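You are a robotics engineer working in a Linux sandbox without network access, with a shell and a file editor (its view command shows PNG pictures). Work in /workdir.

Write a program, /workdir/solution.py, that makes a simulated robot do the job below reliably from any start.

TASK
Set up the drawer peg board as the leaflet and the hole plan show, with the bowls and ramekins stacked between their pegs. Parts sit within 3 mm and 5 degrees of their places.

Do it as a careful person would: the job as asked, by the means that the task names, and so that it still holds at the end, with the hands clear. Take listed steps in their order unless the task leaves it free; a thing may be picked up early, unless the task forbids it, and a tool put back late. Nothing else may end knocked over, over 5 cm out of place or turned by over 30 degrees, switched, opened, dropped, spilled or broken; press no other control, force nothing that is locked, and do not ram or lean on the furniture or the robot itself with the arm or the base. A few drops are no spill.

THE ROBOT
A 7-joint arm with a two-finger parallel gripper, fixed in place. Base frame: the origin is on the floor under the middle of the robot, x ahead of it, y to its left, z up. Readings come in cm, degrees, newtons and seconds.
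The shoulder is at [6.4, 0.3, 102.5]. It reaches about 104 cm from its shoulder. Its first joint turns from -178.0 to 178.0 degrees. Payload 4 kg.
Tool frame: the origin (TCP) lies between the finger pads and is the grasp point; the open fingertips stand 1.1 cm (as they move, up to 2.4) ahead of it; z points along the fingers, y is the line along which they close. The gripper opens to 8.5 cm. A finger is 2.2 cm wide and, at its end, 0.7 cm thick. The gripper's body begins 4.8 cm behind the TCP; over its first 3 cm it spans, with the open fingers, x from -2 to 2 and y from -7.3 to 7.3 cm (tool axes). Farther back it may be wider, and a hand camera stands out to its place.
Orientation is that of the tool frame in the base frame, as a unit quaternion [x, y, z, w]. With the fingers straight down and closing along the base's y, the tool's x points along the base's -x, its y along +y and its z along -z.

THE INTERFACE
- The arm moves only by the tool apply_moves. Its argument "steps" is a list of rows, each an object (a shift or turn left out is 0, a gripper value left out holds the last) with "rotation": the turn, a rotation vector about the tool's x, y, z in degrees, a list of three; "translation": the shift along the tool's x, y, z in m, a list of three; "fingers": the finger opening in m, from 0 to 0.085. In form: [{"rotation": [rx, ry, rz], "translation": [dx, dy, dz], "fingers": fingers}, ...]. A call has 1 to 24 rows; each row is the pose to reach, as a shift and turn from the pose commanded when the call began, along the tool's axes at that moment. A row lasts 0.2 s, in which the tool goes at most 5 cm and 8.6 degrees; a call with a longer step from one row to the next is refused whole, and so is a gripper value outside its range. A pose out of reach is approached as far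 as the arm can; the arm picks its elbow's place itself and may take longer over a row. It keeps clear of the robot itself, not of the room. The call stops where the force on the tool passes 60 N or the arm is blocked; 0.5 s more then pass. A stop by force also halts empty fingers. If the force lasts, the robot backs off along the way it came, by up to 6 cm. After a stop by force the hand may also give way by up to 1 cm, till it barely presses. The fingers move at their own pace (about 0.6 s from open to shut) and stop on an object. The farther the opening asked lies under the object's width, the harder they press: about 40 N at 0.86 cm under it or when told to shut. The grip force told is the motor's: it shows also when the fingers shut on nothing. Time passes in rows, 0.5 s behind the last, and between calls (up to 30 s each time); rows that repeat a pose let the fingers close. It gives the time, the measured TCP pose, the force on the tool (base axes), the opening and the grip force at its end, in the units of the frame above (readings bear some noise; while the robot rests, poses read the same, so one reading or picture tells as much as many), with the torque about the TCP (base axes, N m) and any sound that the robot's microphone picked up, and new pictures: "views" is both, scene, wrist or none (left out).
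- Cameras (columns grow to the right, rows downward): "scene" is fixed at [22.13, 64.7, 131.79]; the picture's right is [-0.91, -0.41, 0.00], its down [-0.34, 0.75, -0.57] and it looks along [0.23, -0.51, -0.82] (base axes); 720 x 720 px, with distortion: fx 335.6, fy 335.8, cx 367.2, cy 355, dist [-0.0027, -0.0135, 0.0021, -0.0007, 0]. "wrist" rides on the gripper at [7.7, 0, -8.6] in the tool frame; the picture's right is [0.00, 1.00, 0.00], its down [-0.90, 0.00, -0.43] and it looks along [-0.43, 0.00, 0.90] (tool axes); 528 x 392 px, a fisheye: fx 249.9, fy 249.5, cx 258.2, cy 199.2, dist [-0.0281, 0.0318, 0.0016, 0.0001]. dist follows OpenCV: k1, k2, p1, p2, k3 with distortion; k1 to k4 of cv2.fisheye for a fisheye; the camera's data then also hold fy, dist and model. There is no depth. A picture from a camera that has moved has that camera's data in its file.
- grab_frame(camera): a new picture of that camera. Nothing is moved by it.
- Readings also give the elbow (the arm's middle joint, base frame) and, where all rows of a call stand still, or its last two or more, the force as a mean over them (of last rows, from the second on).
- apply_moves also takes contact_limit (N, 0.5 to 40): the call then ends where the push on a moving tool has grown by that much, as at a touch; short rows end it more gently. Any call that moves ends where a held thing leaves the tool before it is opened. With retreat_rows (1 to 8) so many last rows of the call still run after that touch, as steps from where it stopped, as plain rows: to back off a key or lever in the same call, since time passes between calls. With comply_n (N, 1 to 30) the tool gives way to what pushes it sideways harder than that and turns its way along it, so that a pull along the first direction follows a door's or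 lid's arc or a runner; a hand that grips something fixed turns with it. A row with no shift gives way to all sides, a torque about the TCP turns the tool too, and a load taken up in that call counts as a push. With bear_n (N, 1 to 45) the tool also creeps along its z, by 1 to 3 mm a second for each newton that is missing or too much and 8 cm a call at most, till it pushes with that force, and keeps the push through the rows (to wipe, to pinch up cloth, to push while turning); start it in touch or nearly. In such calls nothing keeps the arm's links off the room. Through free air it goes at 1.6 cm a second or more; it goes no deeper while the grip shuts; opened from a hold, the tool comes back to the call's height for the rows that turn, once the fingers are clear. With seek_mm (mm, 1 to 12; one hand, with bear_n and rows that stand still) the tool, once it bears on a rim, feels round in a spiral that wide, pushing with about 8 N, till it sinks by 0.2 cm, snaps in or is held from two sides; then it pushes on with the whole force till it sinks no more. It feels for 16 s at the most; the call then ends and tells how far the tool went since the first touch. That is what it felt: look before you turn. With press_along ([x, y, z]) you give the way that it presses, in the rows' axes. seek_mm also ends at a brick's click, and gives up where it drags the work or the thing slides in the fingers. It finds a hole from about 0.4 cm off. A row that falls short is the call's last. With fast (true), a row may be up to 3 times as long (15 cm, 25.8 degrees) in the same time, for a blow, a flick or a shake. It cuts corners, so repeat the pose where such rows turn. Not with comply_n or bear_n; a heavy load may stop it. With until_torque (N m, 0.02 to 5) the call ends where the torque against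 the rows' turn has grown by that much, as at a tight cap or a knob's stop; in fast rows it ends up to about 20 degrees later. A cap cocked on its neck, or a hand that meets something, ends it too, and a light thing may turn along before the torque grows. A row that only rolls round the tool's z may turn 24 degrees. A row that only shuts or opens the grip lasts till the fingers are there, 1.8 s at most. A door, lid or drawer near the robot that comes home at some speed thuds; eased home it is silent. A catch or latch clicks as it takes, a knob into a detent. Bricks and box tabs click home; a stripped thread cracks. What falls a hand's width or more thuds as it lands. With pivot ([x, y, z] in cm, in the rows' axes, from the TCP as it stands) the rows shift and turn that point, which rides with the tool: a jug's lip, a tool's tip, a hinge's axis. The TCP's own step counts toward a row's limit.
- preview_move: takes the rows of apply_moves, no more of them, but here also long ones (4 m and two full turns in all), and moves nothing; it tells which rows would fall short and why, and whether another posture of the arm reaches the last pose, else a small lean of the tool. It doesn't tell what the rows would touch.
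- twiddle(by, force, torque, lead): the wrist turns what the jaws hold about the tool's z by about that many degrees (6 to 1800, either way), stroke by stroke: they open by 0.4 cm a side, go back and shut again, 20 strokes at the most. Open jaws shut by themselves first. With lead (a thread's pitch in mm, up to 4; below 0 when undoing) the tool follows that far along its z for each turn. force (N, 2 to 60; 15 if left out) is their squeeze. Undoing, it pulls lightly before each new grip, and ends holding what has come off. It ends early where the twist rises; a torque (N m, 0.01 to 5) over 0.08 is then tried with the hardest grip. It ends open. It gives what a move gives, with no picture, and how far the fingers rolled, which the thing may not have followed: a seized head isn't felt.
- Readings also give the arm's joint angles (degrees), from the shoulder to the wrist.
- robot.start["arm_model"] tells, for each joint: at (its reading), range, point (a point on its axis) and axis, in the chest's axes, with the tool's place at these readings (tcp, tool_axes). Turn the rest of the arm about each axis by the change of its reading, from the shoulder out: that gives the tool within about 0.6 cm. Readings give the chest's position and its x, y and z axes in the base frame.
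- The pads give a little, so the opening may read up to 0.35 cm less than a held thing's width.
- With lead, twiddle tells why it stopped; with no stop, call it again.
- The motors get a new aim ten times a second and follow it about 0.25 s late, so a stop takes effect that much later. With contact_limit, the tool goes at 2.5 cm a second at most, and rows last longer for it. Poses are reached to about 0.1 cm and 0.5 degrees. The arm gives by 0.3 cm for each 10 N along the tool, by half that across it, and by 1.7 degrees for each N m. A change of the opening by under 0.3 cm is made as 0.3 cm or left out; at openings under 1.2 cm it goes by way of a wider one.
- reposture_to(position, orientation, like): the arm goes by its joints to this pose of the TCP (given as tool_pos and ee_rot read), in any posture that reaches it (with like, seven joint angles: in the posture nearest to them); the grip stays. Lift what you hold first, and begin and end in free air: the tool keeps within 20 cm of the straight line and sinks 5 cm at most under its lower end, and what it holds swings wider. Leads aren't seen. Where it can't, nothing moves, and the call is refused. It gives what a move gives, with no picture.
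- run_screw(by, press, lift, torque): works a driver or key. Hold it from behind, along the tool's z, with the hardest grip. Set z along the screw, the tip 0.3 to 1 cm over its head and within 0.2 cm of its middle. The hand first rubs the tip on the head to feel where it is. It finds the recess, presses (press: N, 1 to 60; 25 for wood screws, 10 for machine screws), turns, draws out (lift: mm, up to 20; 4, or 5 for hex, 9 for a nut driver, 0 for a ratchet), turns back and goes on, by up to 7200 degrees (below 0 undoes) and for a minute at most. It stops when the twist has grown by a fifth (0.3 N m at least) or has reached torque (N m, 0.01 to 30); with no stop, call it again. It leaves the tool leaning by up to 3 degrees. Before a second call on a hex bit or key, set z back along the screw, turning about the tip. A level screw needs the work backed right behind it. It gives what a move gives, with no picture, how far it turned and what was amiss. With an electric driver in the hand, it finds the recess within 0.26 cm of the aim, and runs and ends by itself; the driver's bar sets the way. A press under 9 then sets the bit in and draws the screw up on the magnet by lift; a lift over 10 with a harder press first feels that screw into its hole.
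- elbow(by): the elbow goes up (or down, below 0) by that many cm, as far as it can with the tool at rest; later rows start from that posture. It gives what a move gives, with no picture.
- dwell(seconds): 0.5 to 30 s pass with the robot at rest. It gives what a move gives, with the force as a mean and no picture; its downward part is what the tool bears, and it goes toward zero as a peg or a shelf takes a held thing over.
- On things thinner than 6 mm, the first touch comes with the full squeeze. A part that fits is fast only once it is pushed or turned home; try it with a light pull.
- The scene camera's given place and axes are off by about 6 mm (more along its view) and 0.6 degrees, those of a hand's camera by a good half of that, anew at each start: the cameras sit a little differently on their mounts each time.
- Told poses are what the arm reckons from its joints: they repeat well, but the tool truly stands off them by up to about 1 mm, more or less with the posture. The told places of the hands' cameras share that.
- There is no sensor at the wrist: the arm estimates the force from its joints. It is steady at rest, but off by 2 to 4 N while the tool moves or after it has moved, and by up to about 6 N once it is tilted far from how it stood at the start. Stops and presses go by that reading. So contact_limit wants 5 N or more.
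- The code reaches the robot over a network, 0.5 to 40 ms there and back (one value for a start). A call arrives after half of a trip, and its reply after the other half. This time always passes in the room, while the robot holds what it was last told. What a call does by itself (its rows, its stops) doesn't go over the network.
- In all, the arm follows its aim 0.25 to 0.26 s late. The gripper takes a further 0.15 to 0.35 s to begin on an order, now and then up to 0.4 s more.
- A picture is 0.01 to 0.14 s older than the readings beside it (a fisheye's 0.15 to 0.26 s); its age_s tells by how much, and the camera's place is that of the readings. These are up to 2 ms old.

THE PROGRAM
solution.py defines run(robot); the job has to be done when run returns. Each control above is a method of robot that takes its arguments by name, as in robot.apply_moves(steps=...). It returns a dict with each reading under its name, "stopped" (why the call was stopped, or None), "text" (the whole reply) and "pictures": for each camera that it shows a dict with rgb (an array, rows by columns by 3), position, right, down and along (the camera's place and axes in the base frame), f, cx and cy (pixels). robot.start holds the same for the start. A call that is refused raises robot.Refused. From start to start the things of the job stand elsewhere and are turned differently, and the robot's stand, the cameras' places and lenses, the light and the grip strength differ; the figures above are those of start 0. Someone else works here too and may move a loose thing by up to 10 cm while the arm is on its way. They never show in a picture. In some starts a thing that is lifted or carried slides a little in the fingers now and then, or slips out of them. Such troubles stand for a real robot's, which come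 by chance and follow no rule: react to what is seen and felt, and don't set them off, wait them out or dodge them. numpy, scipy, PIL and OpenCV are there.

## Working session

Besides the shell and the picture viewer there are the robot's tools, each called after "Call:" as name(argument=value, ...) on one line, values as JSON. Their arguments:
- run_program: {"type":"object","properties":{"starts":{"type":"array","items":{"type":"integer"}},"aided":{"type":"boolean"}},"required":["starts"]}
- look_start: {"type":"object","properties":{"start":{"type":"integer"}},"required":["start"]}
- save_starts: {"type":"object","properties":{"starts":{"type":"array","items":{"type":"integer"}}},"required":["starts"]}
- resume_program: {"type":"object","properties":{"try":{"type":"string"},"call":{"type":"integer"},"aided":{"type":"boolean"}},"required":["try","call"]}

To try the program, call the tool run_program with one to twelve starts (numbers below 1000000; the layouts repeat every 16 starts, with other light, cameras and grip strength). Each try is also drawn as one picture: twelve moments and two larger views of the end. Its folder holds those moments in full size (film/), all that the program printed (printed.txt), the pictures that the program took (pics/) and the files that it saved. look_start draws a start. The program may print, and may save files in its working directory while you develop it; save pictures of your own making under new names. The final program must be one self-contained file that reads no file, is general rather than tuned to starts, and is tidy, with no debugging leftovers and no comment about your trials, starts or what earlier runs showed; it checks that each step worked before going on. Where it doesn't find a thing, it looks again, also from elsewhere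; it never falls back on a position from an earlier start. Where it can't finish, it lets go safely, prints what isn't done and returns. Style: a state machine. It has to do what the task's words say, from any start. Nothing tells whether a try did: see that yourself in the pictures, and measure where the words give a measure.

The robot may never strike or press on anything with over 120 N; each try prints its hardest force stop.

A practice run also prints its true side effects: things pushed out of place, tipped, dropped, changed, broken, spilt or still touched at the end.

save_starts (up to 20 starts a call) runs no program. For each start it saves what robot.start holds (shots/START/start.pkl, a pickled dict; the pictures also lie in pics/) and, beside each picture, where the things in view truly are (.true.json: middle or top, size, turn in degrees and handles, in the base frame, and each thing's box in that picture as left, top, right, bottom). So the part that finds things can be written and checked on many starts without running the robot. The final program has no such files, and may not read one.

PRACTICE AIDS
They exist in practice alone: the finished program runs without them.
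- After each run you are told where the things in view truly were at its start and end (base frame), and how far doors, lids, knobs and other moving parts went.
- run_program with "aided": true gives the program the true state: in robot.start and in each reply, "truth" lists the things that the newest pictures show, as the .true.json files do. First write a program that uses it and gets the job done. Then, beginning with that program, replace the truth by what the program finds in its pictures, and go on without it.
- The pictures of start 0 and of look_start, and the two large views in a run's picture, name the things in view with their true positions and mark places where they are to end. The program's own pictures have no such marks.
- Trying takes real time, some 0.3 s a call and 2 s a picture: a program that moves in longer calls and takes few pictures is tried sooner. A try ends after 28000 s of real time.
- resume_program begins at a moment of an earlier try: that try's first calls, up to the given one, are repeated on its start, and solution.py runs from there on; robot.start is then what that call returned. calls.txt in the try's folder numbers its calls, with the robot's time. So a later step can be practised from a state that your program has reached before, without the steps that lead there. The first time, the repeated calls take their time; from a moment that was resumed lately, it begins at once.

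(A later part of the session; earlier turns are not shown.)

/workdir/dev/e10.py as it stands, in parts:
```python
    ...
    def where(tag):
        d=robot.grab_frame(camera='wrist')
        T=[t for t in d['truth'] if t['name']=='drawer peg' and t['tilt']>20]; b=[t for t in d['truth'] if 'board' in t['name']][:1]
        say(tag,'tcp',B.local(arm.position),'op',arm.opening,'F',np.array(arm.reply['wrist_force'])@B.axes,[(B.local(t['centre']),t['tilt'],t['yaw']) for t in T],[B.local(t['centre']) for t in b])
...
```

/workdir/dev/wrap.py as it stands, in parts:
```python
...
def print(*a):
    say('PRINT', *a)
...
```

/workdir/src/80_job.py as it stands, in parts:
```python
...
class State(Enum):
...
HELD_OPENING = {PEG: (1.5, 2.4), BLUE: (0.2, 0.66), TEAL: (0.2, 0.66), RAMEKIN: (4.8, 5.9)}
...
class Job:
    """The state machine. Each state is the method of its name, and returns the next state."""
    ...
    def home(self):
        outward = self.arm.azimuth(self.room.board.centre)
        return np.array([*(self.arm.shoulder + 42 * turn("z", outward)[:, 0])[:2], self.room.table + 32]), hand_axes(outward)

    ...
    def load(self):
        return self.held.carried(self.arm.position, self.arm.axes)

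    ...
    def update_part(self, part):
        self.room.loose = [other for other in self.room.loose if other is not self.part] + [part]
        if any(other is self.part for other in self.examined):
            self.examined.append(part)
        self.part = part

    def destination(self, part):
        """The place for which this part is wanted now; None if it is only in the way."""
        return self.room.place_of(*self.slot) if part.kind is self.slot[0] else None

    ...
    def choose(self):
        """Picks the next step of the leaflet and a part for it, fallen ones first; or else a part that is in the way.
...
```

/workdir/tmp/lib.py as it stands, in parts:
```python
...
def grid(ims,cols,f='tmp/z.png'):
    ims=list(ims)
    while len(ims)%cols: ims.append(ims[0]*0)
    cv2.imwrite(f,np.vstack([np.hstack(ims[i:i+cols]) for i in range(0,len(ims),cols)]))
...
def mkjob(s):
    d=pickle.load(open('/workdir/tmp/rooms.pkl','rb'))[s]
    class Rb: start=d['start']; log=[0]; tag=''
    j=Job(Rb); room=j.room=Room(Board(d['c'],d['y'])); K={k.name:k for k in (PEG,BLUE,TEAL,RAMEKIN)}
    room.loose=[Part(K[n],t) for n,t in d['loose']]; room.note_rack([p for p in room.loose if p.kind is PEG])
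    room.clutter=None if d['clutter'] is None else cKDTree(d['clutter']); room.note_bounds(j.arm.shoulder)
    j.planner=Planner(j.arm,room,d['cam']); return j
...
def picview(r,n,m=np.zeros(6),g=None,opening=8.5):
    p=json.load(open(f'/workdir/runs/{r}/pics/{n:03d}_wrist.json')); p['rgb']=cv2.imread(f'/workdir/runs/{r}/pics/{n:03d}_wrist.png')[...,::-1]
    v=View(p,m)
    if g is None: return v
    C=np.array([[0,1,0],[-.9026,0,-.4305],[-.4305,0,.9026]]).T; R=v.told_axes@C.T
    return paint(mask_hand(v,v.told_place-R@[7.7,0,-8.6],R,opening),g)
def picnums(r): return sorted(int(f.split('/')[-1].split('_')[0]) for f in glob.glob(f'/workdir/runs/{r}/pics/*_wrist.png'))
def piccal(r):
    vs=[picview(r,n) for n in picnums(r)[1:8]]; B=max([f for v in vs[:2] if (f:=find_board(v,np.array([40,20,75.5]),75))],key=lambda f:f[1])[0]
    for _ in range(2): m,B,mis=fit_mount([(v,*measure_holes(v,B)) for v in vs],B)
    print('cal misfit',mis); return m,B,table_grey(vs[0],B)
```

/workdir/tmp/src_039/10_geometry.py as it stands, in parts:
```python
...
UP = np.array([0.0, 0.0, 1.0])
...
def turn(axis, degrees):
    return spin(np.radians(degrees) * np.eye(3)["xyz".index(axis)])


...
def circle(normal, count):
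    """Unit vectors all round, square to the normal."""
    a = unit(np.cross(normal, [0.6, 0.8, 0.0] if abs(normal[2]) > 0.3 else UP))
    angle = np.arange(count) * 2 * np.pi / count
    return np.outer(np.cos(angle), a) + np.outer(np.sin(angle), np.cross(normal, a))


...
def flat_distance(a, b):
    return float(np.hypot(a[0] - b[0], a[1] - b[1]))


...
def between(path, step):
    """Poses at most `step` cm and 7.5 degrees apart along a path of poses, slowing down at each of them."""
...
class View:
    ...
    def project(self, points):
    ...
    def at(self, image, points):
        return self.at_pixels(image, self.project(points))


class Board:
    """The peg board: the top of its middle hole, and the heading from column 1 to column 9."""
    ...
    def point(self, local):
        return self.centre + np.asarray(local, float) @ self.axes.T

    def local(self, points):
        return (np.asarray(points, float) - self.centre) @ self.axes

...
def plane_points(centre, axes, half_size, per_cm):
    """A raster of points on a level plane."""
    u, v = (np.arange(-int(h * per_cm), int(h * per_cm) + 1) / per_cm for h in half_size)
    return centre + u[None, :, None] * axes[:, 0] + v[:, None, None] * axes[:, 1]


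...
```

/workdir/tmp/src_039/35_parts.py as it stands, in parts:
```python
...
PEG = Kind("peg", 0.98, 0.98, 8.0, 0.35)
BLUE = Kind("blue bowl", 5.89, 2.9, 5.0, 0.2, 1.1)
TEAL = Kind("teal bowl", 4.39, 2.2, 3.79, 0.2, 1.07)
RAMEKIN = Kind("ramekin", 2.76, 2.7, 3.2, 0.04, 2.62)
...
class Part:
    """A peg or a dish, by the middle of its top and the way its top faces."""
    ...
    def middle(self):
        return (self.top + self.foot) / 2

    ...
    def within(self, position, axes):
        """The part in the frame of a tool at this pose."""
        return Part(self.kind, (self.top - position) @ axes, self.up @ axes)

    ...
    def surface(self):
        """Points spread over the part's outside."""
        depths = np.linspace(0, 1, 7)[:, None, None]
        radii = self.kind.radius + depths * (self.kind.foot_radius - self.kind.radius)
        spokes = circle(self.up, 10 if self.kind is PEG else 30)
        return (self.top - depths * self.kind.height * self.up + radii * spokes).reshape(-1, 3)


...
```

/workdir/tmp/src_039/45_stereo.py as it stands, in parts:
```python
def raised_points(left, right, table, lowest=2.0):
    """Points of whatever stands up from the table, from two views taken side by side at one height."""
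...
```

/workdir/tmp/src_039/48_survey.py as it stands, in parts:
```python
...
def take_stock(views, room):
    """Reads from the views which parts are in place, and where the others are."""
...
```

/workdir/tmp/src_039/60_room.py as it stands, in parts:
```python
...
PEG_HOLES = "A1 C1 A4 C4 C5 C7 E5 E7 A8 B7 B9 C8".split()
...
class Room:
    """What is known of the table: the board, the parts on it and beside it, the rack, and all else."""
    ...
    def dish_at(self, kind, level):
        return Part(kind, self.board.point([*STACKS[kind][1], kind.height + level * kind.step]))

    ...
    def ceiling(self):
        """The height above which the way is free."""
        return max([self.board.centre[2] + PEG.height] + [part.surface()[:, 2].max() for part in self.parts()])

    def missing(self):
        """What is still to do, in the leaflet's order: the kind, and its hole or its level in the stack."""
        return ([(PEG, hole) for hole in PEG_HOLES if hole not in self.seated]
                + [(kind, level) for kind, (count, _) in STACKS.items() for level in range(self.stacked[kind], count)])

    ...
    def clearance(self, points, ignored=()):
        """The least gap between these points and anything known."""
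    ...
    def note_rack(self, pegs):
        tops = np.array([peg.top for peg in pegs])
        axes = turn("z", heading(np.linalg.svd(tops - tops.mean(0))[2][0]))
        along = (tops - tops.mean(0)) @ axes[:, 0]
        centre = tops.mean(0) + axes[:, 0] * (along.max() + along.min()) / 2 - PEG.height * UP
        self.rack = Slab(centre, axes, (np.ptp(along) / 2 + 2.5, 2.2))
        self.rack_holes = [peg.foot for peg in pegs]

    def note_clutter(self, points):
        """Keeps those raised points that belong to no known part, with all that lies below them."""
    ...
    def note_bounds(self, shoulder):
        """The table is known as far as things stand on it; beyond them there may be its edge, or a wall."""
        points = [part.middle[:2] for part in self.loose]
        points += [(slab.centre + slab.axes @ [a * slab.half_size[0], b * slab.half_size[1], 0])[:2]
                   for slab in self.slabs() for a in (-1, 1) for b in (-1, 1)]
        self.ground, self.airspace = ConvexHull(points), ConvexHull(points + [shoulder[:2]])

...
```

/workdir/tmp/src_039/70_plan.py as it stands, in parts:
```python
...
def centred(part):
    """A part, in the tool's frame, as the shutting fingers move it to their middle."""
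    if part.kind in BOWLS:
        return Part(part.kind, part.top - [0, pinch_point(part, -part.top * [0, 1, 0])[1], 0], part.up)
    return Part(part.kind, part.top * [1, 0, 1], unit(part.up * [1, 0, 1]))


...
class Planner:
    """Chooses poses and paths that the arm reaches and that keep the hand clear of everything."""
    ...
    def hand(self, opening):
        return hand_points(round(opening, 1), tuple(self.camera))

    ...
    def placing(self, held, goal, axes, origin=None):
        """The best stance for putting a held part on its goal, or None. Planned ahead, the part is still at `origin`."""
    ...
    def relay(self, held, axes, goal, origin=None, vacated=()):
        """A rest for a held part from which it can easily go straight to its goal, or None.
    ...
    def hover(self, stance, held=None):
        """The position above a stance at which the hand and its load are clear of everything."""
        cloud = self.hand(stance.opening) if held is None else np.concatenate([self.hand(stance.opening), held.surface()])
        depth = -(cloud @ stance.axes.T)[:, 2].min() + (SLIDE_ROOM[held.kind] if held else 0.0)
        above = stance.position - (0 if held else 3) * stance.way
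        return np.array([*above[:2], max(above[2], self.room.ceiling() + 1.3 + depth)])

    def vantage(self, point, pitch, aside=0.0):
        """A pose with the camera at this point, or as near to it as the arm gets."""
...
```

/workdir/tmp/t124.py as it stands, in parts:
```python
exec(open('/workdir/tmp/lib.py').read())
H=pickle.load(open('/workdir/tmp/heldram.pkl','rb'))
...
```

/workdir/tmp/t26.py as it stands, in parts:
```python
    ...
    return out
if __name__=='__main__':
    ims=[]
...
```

View /workdir/tmp/z.png

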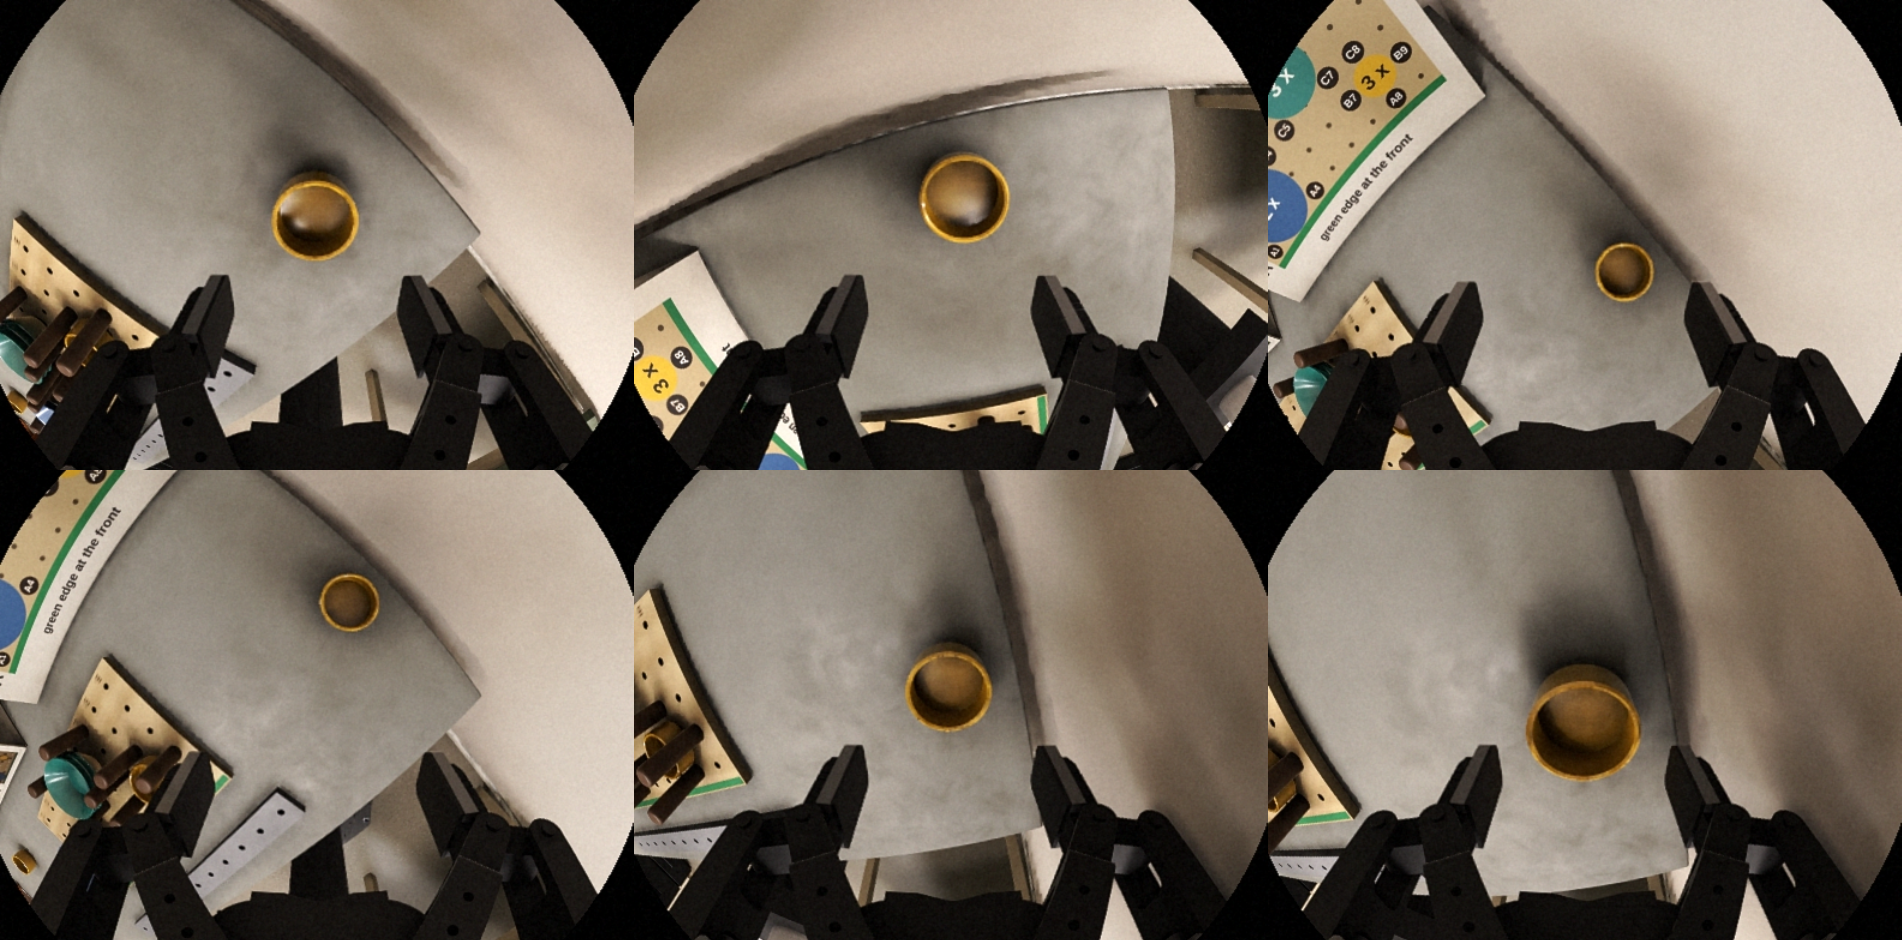

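```bash
cd /workdir; cat src/30_colour.py; sed -n 1,191p src/10_geometry.py | grep -n "def \|class " ; grep -n "def beyond" -A5 src/*.py; grep -n "def plane_points" -A10 src/*.py; ls data | head -50 | tr '\n' ' '; python3 -c "
import pickle; d=pickle.load(open('tmp/rooms.pkl','rb')); print(d.keys())"; ls shots | tr '\n' ' '
```

```text
# Colours

def table_grey(view, board):
    """The colour of the bare table round the board, which serves as this camera's neutral."""
    local = plane_points(np.array([0.0, -0.25, -1.5]), np.eye(3), (23.0, 15.0), 2).reshape(-1, 3)
    local = local[(np.abs(local[:, 0]) > 20.5) | (np.abs(local[:, 1]) > 13.0)]
    colours, seen = view.at(view.rgb, board.point(local))
    colours = colours[seen & (colours.min(1) > 30) & (colours.max(1) < 250)]
    tint = np.median(colours / colours[:, 1:2], axis=0)
    return tint / tint.mean()


def ramp(x, low, high):
    return np.clip((x - low) / (high - low), 0.0, 1.0)


def paint(view, grey):
    """Gives the view a soft mask and a strength image for each kind of part."""
    view.even = cv2.GaussianBlur(view.rgb, (0, 0), 0.6) / grey.astype(np.float32)
    r, g, b = cv2.split(view.even)
    soft = cv2.GaussianBlur(view.even, (0, 0), 0.7) + 4.0
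    x, y = np.log(soft[..., 0] / soft[..., 1]), np.log(soft[..., 2] / soft[..., 1])
    lit = ramp(soft.max(2), 20, 32)
    view.mask = {
        "blue bowl": lit * ramp(y, 0.14, 0.26) * ramp(-x, 0.0, 0.08),
        "teal bowl": lit * ramp(-x, 0.14, 0.28) * ramp(y, -0.26, -0.16) * ramp(-y - 0.4 * x, -0.1, 0.0),
        "ramekin": lit * ramp(-y, 0.45, 0.62) * ramp(x, 0.03, 0.1) * ramp(-x - 0.12 * y, -0.36, -0.3),
        "peg": ramp(soft.max(2), 11, 17) * ramp(x + 0.35 * y, 0.05, 0.11) * ramp(y, -0.68, -0.54) * ramp(-x, -0.62, -0.5),
    }
    view.tone = np.log(view.even + 12.0)
    view.strength = {"blue bowl": b - r, "teal bowl": g - r, "ramekin": g - 1.3 * b, "crest": r + g - 1.3 * b,
                     "peg": view.even}
    return view


def peak_place(response):
    """The exact place of the highest value in each row."""
    best = response[:, 1:-1].argmax(1) + 1
    rows = np.arange(len(response))
    left, top, right = (response[rows, best + k] for k in (-1, 0, 1))
    return best + np.clip(0.5 * (left - right) / np.minimum(left - 2 * top + right, -1e-6), -0.5, 0.5), top


def peaks(score, span, least):
    """Where an image is the highest within a square of this span, and above `least`."""
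    return (score >= cv2.dilate(score, np.ones((span, span), np.uint8))) & (score > least)
4:The state machine is the class `Job` at the end of the file.
28:def turn(axis, degrees):
32:def spin(rotation_vector):
36:def unit(v):
40:def dot(a, b):
44:def circle(normal, count):
51:def wrap(degrees):
55:def heading(v):
59:def flat_distance(a, b):
63:def beyond(hull, points):
68:def angle_between(a, b):
72:def righting(direction, wanted):
79:def between(path, step):
90:def hand_axes(facing, pitch=0.0, roll=0.0):
98:class View:
101:    def __init__(self, picture, mount=np.zeros(6)):
115:    def set_mount(self, mount):
119:    def project(self, points):
137:    def at_pixels(self, image, pixels):
145:    def at(self, image, points):
149:class Board:
152:    def __init__(self, centre, yaw):
157:    def point(self, local):
160:    def local(self, points):
163:    def hole(self, name):
167:def plane_points(centre, axes, half_size, per_cm):
175:def measure_holes(view, board):
src/10_geometry.py:63:def beyond(hull, points):
src/10_geometry.py-64-    """How far points lie outside a hull, in plan; below zero inside."""
src/10_geometry.py-65-    return (points[..., :2] @ hull.equations[:, :2].T + hull.equations[:, 2]).max(-1)
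src/10_geometry.py-66-
src/10_geometry.py-67-
src/10_geometry.py-68-def angle_between(a, b):
src/10_geometry.py:167:def plane_points(centre, axes, half_size, per_cm):
src/10_geometry.py-168-    """A raster of points on a level plane."""
src/10_geometry.py-169-    u, v = (np.arange(-int(h * per_cm), int(h * per_cm) + 1) / per_cm for h in half_size)
src/10_geometry.py-170-    return centre + u[None, :, None] * axes[:, 0] + v[:, None, None] * axes[:, 1]
src/10_geometry.py-171-
src/10_geometry.py-172-
src/10_geometry.py-173-# Seeing the board, and calibrating the camera on its holes
src/10_geometry.py-174-
src/10_geometry.py-175-def measure_holes(view, board):
src/10_geometry.py-176-    """Indices and exact pixels of those holes that show cleanly near where `board` puts them."""
src/10_geometry.py-177-    patch = plane_points(np.zeros(3), np.eye(3), (0.9, 0.9), 15)
021_start210.pkl 021_start219.pkl 029_start0.pkl 029_start11.pkl 029_start14.pkl 029_start5.pkl fin_021_start208.pkl fin_021_start209.pkl fin_021_start212.pkl fin_021_start215.pkl fin_021_start217.pkl fin_021_start219.pkl fin_021_start223.pkl fin_036_start300.pkl fin_036_start306.pkl fin_036_start308.pkl fin_036_start311.pkl fin_038_start325.pkl room_021_start210_12.pkl room_021_start210_239.pkl room_021_start210_89.pkl room_021_start219_109.pkl room_021_start219_13.pkl room_021_start219_292.pkl room_029_start0_1079.pkl room_029_start0_13.pkl room_029_start0_154.pkl room_029_start0_219.pkl room_029_start0_305.pkl room_029_start0_408.pkl room_029_start0_43.pkl room_029_start0_497.pkl room_029_start0_589.pkl room_029_start0_681.pkl room_029_start0_775.pkl room_029_start0_868.pkl room_029_start11_110.pkl room_029_start11_12.pkl room_029_start11_234.pkl room_029_start11_338.pkl room_029_start11_42.pkl room_029_start11_476.pkl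 room_029_start11_612.pkl room_029_start11_765.pkl room_029_start11_860.pkl room_029_start14_12.pkl room_029_start14_1333.pkl room_029_start14_1420.pkl room_029_start14_143.pkl room_029_start14_2006.pkl dict_keys([0, 1, 2, 3, 4, 5, 6, 7, 8, 9, 10, 11, 12, 13, 14, 15])
0 1 10 100 101 102 103 104 105 106 107 108 109 11 110 111 112 113 114 115 116 117 118 119 12 120 121 122 123 124 125 126 127 128 129 13 130 131 132 133 134 135 136 137 138 139 14 140 141 142 143 144 145 146 147 148 149 15 150 151 152 153 154 155 156 157 158 159 2 3 4 5 6 7 8 9 
```

```bash
cd /workdir; cat > tmp/t126.py <<'E'
# top-down mosaics of the first survey, in board axes, for one run of each layout
exec(open('/workdir/tmp/lib.py').read())
runs={}
for d in sorted(glob.glob('/workdir/runs/0[234]*_start*')):
    r=d.split('/')[-1]; s=int(r.split('start')[1])
    if r[:3] in('021','036','038','039','040') and len(picnums(r))>25: runs[s%16]=r
print(sorted(runs))
out={}
for k,r in sorted(runs.items()):
    m,B,g=piccal(r); N=picnums(r)[8:20]
    out[k]=dict(r=r,m=m,c=B.centre,y=B.yaw,g=g,N=N)
pickle.dump(out,open('/workdir/tmp/first_surveys.pkl','wb'))
E
time python3 tmp/t126.py
cat > tmp/t127.py <<'E'
exec(open('/workdir/tmp/lib.py').read())
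S=pickle.load(open('/workdir/tmp/first_surveys.pkl','rb')); ims=[]
for k,d in S.items():
    B=Board(d['c'],d['y']); vs=[picview(d['r'],n,d['m'],d['g']) for n in d['N']]
    pts=plane_points(B.point([0,0,-1.5]),B.axes,(70,40),3.4)
    best=np.full(pts.shape[:2],1e9); im=np.zeros(pts.shape)
    for v in vs:
        c,seen=v.at(v.even,pts); dist=np.where(seen,np.linalg.norm(pts-v.place,axis=-1),1e9)
        im[dist<best]=c[dist<best]; best=np.minimum(best,dist)
    im=np.ascontiguousarray(np.clip(im,0,255).astype(np.uint8)[::-1,:,::-1])
    room=mkjob(k).room
    P=room.board.local(np.column_stack([room.airspace.points[room.airspace.vertices],np.full(len(room.airspace.vertices),75.)]))
    cv2.polylines(im,[np.round(np.column_stack([(P[:,0]+70)*3.4,(40-P[:,1])*3.4])).astype(np.int32)],True,(0,0,255),1)
    for u in (40,50,60): cv2.line(im,(int((u+70)*3.4),0),(int((u+70)*3.4),8),(0,255,0),1)
    cv2.putText(im,str(k),(4,18),0,0.6,(0,255,255),2); ims.append(im)
grid(ims,4)
E
python3 tmp/t127.py
```

```text
[0, 1, 2, 3, 4, 5, 6, 7, 8, 9, 10, 11, 12, 13, 14, 15]
cal misfit 0.16887969032329697
cal misfit 0.21862562903472185
cal misfit 0.19651426457642177
cal misfit 0.217191327167825
cal misfit 0.2594476290289407
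cal misfit 0.1906456055669311
cal misfit 0.1632862587832819
cal misfit 0.17106031100304336
cal misfit 0.19183770684031176
cal misfit 0.22150819470729746
cal misfit 0.1978015333317785
cal misfit 0.15894907690481547
cal misfit 0.15620494306580213
cal misfit 0.21419467851504237
cal misfit 0.1802199396859294
cal misfit 0.29645935288897934
real	0m14.747s
user	0m14.227s
sys	0m0.780s
```

View /workdir/tmp/z.png

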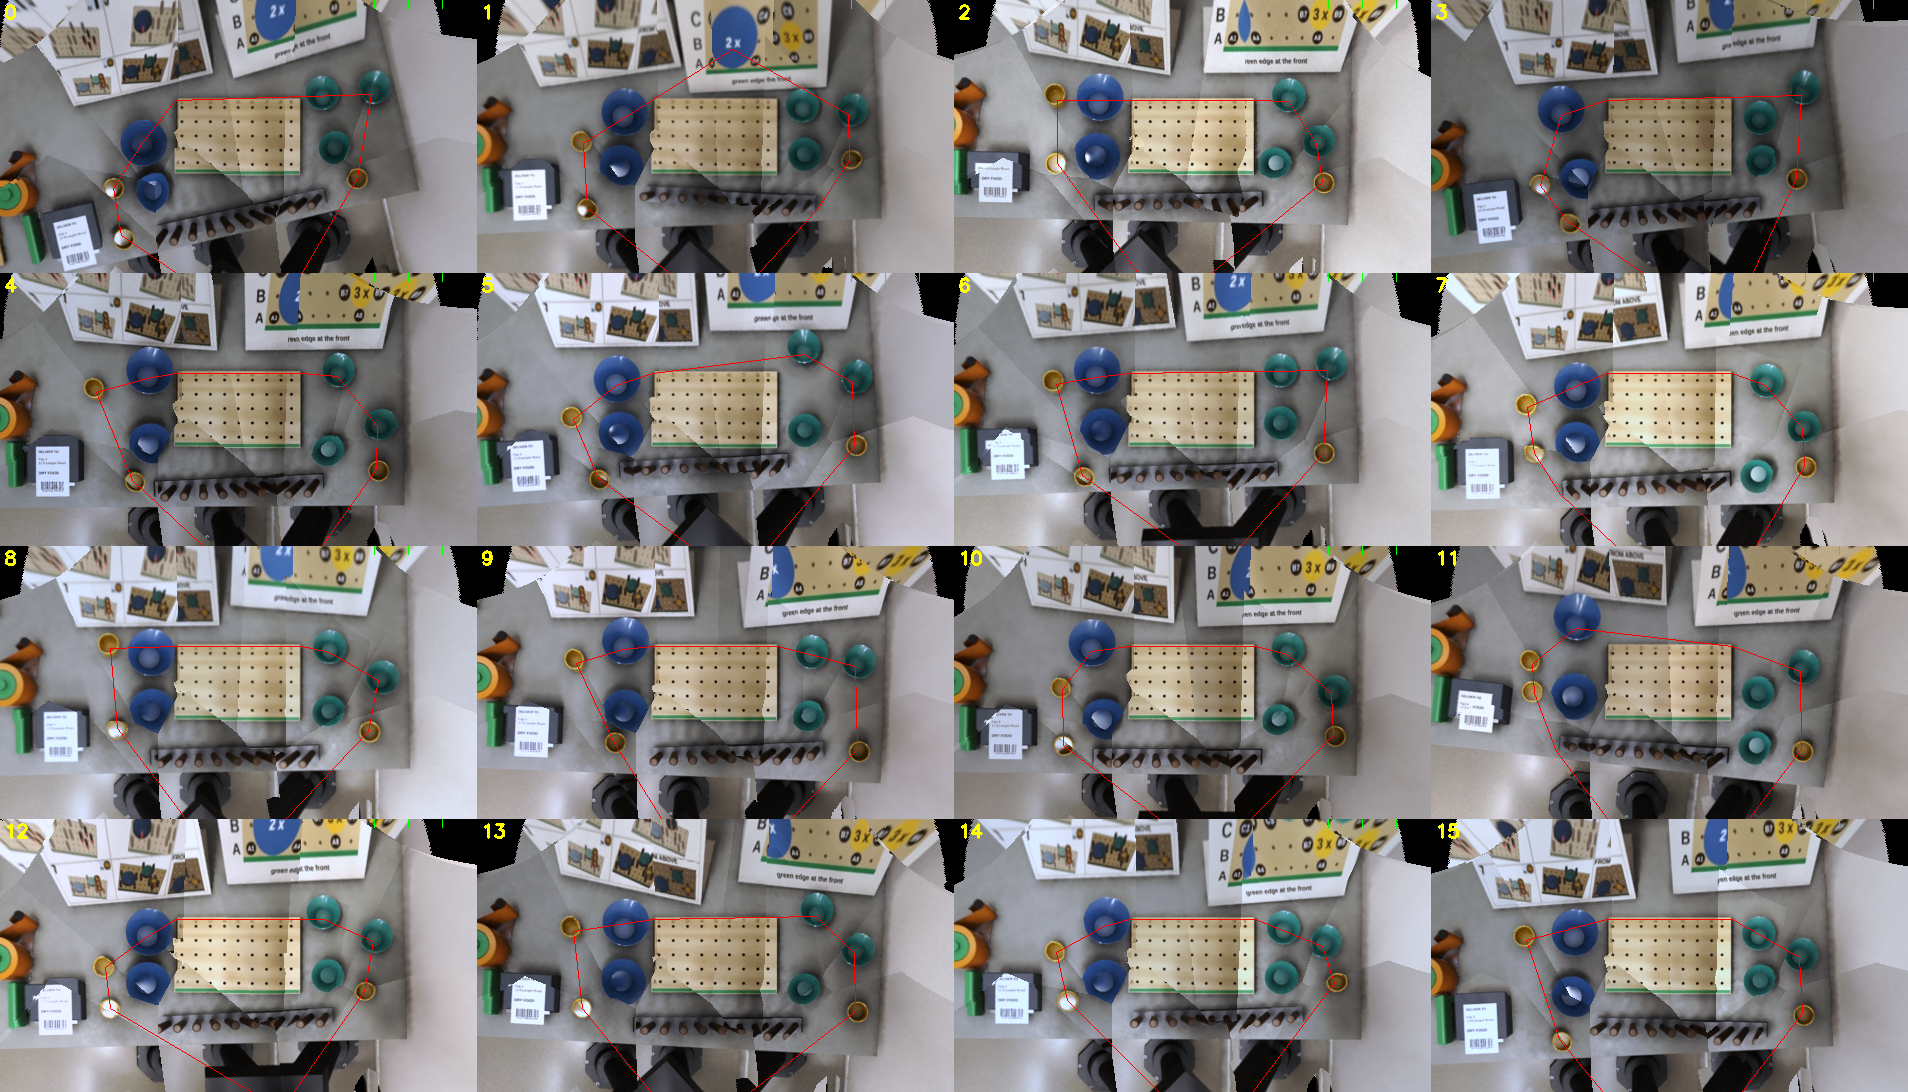

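```bash
cd /workdir; cat > tmp/t128.py <<'E'
# fresh rooms from the first surveys, with the table's right edge measured
exec(open('/workdir/tmp/lib.py').read())
S=pickle.load(open('/workdir/tmp/first_surveys.pkl','rb')); old=pickle.load(open('/workdir/tmp/rooms.pkl','rb')); out={}; ims=[]
for k,d in S.items():
    B=Board(d['c'],d['y']); vs=[picview(d['r'],n,d['m'],d['g']) for n in d['N']]
    room=Room(B); take_stock(vs,room)
    P=[(a,a+1) for a in range(11) if abs(np.linalg.norm(vs[a].place-vs[a+1].place)-5)<0.3]
    raised=np.concatenate([raised_points(vs[a],vs[b],room.table) for a,b in P])
    room.note_rack([p for p in room.loose if p.kind is PEG]); room.note_clutter(raised)
    best=None
    for ang in np.arange(-16,16,.5):
        ax=turn('z',B.yaw+ang); us=np.arange(40,60,.2); vv=np.arange(-14,12,1.)
        pts=B.point([0,0,-1.5])+us[:,None,None]*ax[:,0]+vv[None,:,None]*ax[:,1]
        sc=0
        for v in vs[7:11]:
            a,s1=v.at(v.tone[...,0].copy(),pts-0.3*ax[:,0]); b,s2=v.at(v.tone[...,0].copy(),pts+0.3*ax[:,0])
            sc=sc+np.median(np.abs(a-b)*(s1&s2),axis=1)
        ok=np.flatnonzero(sc>0.6*sc.max()); i=sc.argmax()
        if best is None or sc[i]>best[0]: best=(sc[i],ang,us[i],ax)
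    _,ang,u,ax=best; edge=(ax[:2,0],B.centre[:2]@ax[:2,0]+u)
    far=max(p.middle[:2]@edge[0] for p in room.loose)
    print(k,d['r'],''.join(sorted(p.kind.name[0] for p in room.loose)),'edge angle',round(B.yaw+ang,1),'u',round(u,1),'beyond outermost',round(edge[1]-far,1),'shoulder',round(edge[1]-edge[0]@[6.4,.3],1),flush=True)
    out[k]=dict(start=old[k]['start'],cam=old[k]['cam'],c=B.centre,y=B.yaw,loose=[(p.kind.name,p.top) for p in room.loose],clutter=None if room.clutter is None else room.clutter.data,edge=edge)
    v=vs[9]; im=cv2.cvtColor(v.rgb.astype(np.uint8),cv2.COLOR_RGB2BGR)
    for p in v.project(B.point([0,0,-1.5])+u*ax[:,0]+np.arange(-20,14,2.)[:,None]*ax[:,1]): cv2.circle(im,tuple(np.round(p).astype(int).tolist()),2,(0,0,255),-1)
    ims.append(cv2.resize(im,None,fx=.8,fy=.8))
pickle.dump(out,open('/workdir/tmp/rooms2.pkl','wb')); grid(ims,4)
E
time python3 tmp/t128.py
```

```text
0 038_start320 bbppppppppppprrrttt edge angle -44.8 u 48.2 beyond outermost 7.4 shoulder 53.8
1 040_start401 bbpppppppppprrrttt edge angle -44.6 u 48.0 beyond outermost 8.7 shoulder 49.1
2 040_start402 bbpppppppppppprrrttt edge angle -45.3 u 46.6 beyond outermost 8.0 shoulder 53.6
3 040_start403 bbpppppppppppprrrttt edge angle -44.1 u 48.4 beyond outermost 8.4 shoulder 39.5
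4 040_start404 bbpppppppppppprrrttt edge angle -44.8 u 48.8 beyond outermost 7.8 shoulder 39.1
5 038_start325 bbppppppppprrrttt edge angle -45.0 u 47.4 beyond outermost 6.6 shoulder 43.9
6 039_start406 bbpppppppppppprrrttt edge angle -89.3 u 48.4 beyond outermost 8.2 shoulder 44.0
7 039_start407 bbpppppppppppprrrttt edge angle -45.5 u 48.2 beyond outermost 8.7 shoulder 38.2
8 039_start408 bbpppppppppppprrrttt edge angle -44.9 u 50.2 beyond outermost 8.9 shoulder 53.7
9 038_start329 bbppppppppppprrrttt edge angle -44.8 u 49.8 beyond outermost 7.5 shoulder 49.1
10 038_start330 bbpppppppppppprrrttt edge angle -90.0 u 48.6 beyond outermost 7.1 shoulder 43.4
11 040_start411 bbpppppppppppprrrttt edge angle -45.0 u 48.8 beyond outermost 8.0 shoulder 38.7
12 039_start412 bbpppppppppppprrrttt edge angle -89.9 u 49.0 beyond outermost 9.2 shoulder 38.4
13 038_start333 bbppppppppppprrrttt edge angle -45.2 u 49.2 beyond outermost 7.2 shoulder 53.8
14 036_start302 bbppppppppppprrrttt edge angle -44.8 u 49.8 beyond outermost 8.0 shoulder 43.8
15 036_start303 bbppppppppppprrrttt edge angle -44.6 u 47.0 beyond outermost 8.8 shoulder 49.2
real	4m5.678s
user	4m4.649s
sys	0m2.443s
```

View /workdir/tmp/z.png

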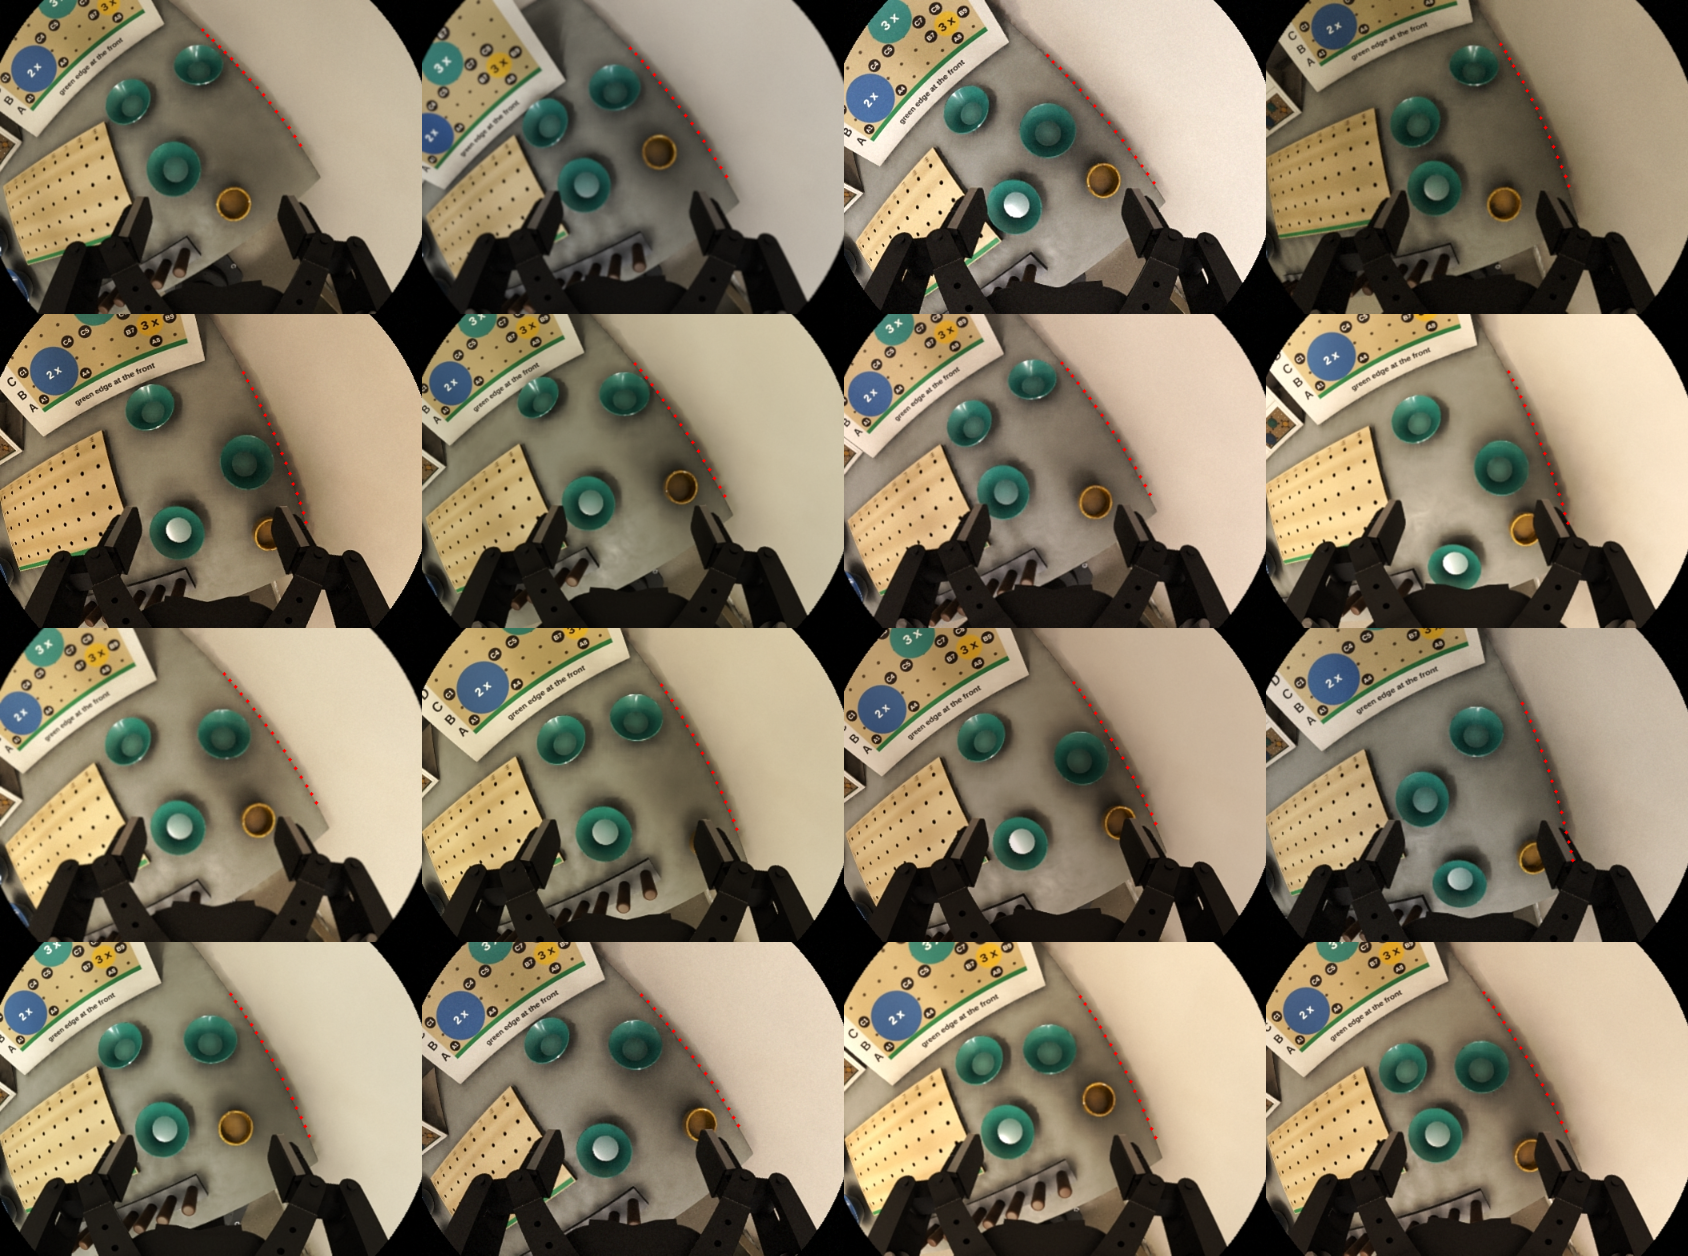

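```bash
cd /workdir; cat > tmp/t129.py <<'E'
# dry run of the planner: least gap of the hand to the wall (edge + 2), per step
import sys
exec(open('/workdir/tmp/lib.py').read())
R2=pickle.load(open('/workdir/tmp/rooms2.pkl','rb')); R1=pickle.load(open('/workdir/tmp/rooms.pkl','rb'))
K={k.name:k for k in (PEG,BLUE,TEAL,RAMEKIN)}
def job(k):
    d=R2[k]
    class Rb: start=d['start']; log=[0]; tag=''
    j=Job(Rb); room=j.room=Room(Board(d['c'],d['y'])); assert flat_distance(d['c'],R1[k]['c'])<0.6
    room.loose=[Part(K[n],t) for n,t in d['loose'] if n!='peg']+[Part(PEG,t) for n,t in R1[k]['loose'] if n=='peg']
    room.note_rack([p for p in room.loose if p.kind is PEG]); room.clutter=None if d['clutter'] is None else cKDTree(d['clutter'])
    room.note_bounds(j.arm.shoulder); j.planner=Planner(j.arm,room,d['cam']); j.surveyed=True; j.surveys=1
    j.arm.aim,j.arm.aim_axes=j.home(); j.arm.position,j.arm.axes=j.home(); return j
def dry(k,seed=None,skip_pegs=True):
    j=job(k); arm,room,pl=j.arm,j.room,j.planner; n,c=R2[k]['edge']; rng=np.random.default_rng(seed); log=[]
    if skip_pegs: room.seated=set(PEG_HOLES); room.loose=[p for p in room.loose if p.kind is not PEG]
    def gap(poses):
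        cloud=pl.hand(arm.fingers); return min(c+2-((p+cloud@a.T)[:,:2]@n).max() for p,a in poses)
    def go(p,a,held=None):
        path=pl.path(p,a,held); g=gap(between([(arm.aim,arm.aim_axes),*path],2.0)); arm.aim,arm.aim_axes=arm.position,arm.axes=p,a; return g
    moved=set(); steps=0
    while room.missing() and steps<40:
        steps+=1
        for kind,cnt in room.stacked.items():
            if cnt: j.checked[(kind,cnt-1)]=room.dish_at(kind,cnt-1)
        st=j.choose()
        if st is not State.APPROACH: log.append(('FAIL',j.slot[0].name,j.slot[1],-99,0)); break
        s=j.stance; arm.fingers=arm.opening=s.opening; g=go(pl.hover(s),s.axes); part=j.part
        if seed is not None and c-part.top[:2]@n<12 and j.slot not in moved:
            moved.add(j.slot)
            for _ in range(100):
                d=turn('z',rng.uniform(0,360))[:,0]*rng.uniform(4,10); q=Part(part.kind,part.top+d)
                if part.kind.radius+1.5<c-q.top[:2]@n<c-part.top[:2]@n and room.clearance(q.surface()+.5*UP,[part])>0.8 and -17<room.board.local(q.top)[1]<14: break
            else: q=part
            j.update_part(q); log.append(('pre',part.kind.name,j.slot[1],g,0)); continue
        gs=gap([(s.position,s.axes)]); held=j.held=centred(part.within(s.position,s.axes)); room.loose=[p for p in room.loose if p is not part]
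        arm.fingers=arm.opening=np.mean(HELD_OPENING[part.kind]); arm.aim=arm.position=pl.hover(s,held)
        place=j.destination(held); t=place and pl.placing(held,place,arm.aim_axes); goal=None
        if not t:
            goal=place and pl.relay(held,arm.aim_axes,place) or pl.relay(held,arm.aim_axes,None,vacated=[part])
            if not goal: log.append(('NOREST',part.kind.name,j.slot[1],-99,0)); break
            t=pl.placing(held,goal,arm.aim_axes)
        g2=go(pl.hover(t,held),t.axes,held); j.held=None
        log.append(('relay' if goal else 'ok',part.kind.name,j.slot[1],min(g,gs,g2),round(np.degrees(np.arccos(-s.axes[2,2]))),round(gs,1),round(c+2-part.top[:2]@n,1)))
        if goal: room.loose.append(goal)
        elif part.kind is PEG: room.seated.add(j.slot[1])
        else:
            room.stacked[part.kind]+=1; above=np.array([*place.top[:2],room.ceiling()+14.5]); arm.fingers=arm.opening=t.opening
            for aside in (-5,5): go(*pl.vantage(above,15,aside))
    return log
if __name__=='__main__':
    seeds=[None if a=='-' else int(a) for a in sys.argv[2:]]
    for k in eval(sys.argv[1]):
      for seed in seeds:
        t0=time.time(); L=dry(k,seed)
        print(k,seed,f"min {min(l[3] for l in L):5.1f}",' '.join(f"{l[1][0]}{l[2]}{'' if l[0]=='ok' else '('+l[0]+')'}"+(f":{l[3]:.1f}/{l[5:]}p{l[4]}" if l[3]<2.5 else f"p{l[4]}" if l[1][0]=='r' and l[4] else '') for l in L).replace('np.float64',''),f"{time.time()-t0:.0f}s",flush=True)
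E
(python3 tmp/t129.py "range(0,8)" - 1 > tmp/a.txt 2>&1 &  python3 tmp/t129.py "range(8,16)" - 1 > tmp/b.txt 2>&1; wait); cat tmp/a.txt tmp/b.txt
```

```text
0 None min   9.5 b0 b1 t0 t1 t2 r0 r1 r2 6s
0 1 min  10.0 b0 b1 t0 t1 t2(pre) t2 r0 r1 r2 6s
1 None min   2.2 b0 b1 t0 t1 t2 r0 r1:2.2/((2.2), (10.9))p0 r2 6s
1 1 min  -2.2 b0 b1 t0 t1 t2(pre) t2 r0 r1(pre):2.2/()p0 r1:-2.2/((-2.2), (6.8))p0 r2 6s
2 None min   1.0 b0 b1 t0 t1 t2 r0 r1:1.0/((1.0), (10.0))p0 r2p5 5s
2 1 min  -0.5 b0 b1 t0 t1(pre) t1 t2(pre) t2 r0 r1(pre):1.0/()p0 r1:-0.5/((-0.5), (9.5))p0 r2p5 5s
3 None min   7.0 b0 b1 t0 t1 t2 r0 r1 r2p5 5s
3 1 min   7.0 b0 b1 t0 t1 t2(pre) t2 r0 r1 r2p5 6s
4 None min   1.9 b0 b1 t0 t1 t2 r0:1.9/((1.9), (10.3))p0 r1 r2p30 5s
4 1 min  -2.1 b0 b1 t0 t1(pre) t1 t2 r0(pre):1.9/()p0 r0:1.9/((76.2), (82.1))p0 r1(pre):-2.1/()p0 r1:-2.1/((-2.1), (6.3))p0 r2p30 6s
5 None min   0.4 b0 b1 t0 t1 t2 r0 r1:0.4/((0.4), (9.2))p0 r2 4s
5 1 min  -2.3 b0 b1 t0 t1(pre) t1 t2(pre) t2 r0 r1(pre):0.4/()p0 r1:-2.3/((-2.3), (6.4))p0 r2 6s
6 None min   3.8 b0 b1 t0 t1 t2 r0 r1 r2p10 10s
6 1 min  -2.6 b0 b1 t0 t1 t2(pre) t2 r0(pre) r0 r1(pre):-2.0/()p0 r1:-2.6/((-2.6), (6.4))p0 r2p10 13s
7 None min   2.7 b0 b1 t0 t1 t2 r0 r1p10 r2p30 5s
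7 1 min  -1.3 b0 b1 t0 t1(pre) t1 t2 r0(pre) r0:-1.3/((-1.3), (6.7))p0 r1p10 r2p30 5s
8 None min   5.4 b0 b1 t0 t1 t2 r0 r1 r2p15 5s
8 1 min   5.4 b0 b1 t0 t1 t2(pre) t2 r0 r1 r2p15 5s
9 None min   0.8 b0 b1 t0 t1 t2 r0 r1:0.8/((0.8), (9.5))p0 r2p20 4s
9 1 min   0.1 b0 b1 t0 t1 t2(pre) t2 r0 r1(pre):0.8/()p0 r1:0.1/((0.1), (8.5))p0 r2p20 5s
10 None min   0.4 b0 b1 t0 t1 t2 r0:0.4/((0.4), (9.1))p0 r1 r2 7s
10 1 min  -2.1 b0 b1 t0 t1(pre) t1 t2 r0(pre):0.4/()p0 r0:0.4/((82.4), (88.4))p0 r1(pre):-1.4/()p0 r1:-2.1/((-2.1), (6.7))p0 r2 9s
11 None min   2.1 b0 b1 t0 t1 t2 r0:2.1/((2.1), (10.0))p0 r1(relay)p20 r1 r2p30 13s
11 1 min   1.4 b0 b1 t0 t1 t2(pre) t2 r0(pre):2.1/()p0 r0:1.4/((1.4), (9.1))p0 r1(relay)p20 r1 r2p30 14s
12 None min   5.9 b0 b1 t0 t1 t2 r0 r1 r2 12s
12 1 min   5.9 b0 b1 t0 t1(pre) t1 t2 r0 r1 r2 8s
13 None min   0.2 b0 b1 t0 t1 t2 r0 r1:0.2/((0.2), (9.2))p0 r2p5 4s
13 1 min  -0.5 b0 b1 t0 t1(pre) t1 t2 r0 r1(pre):0.2/()p0 r1:-0.5/((-0.5), (8.3))p0 r2p5 4s
14 None min   1.6 b0 b1 t0 t1 t2 r0:1.6/((1.6), (10.0))p0 r1 r2p10 3s
14 1 min  -1.9 b0 b1 t0 t1 t2(pre) t2 r0(pre):1.6/()p0 r0:-1.9/((-1.9), (6.9))p0 r1 r2p10 4s
15 None min   2.2 b0 b1 t0 t1 t2 r0 r1:2.2/((2.2), (10.8))p0 r2p25 3s
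15 1 min   1.4 b0 b1 t0 t1(pre) t1 t2 r0 r1(pre):2.2/()p0 r1:1.4/((1.4), (9.8))p0 r2p25 4s
```

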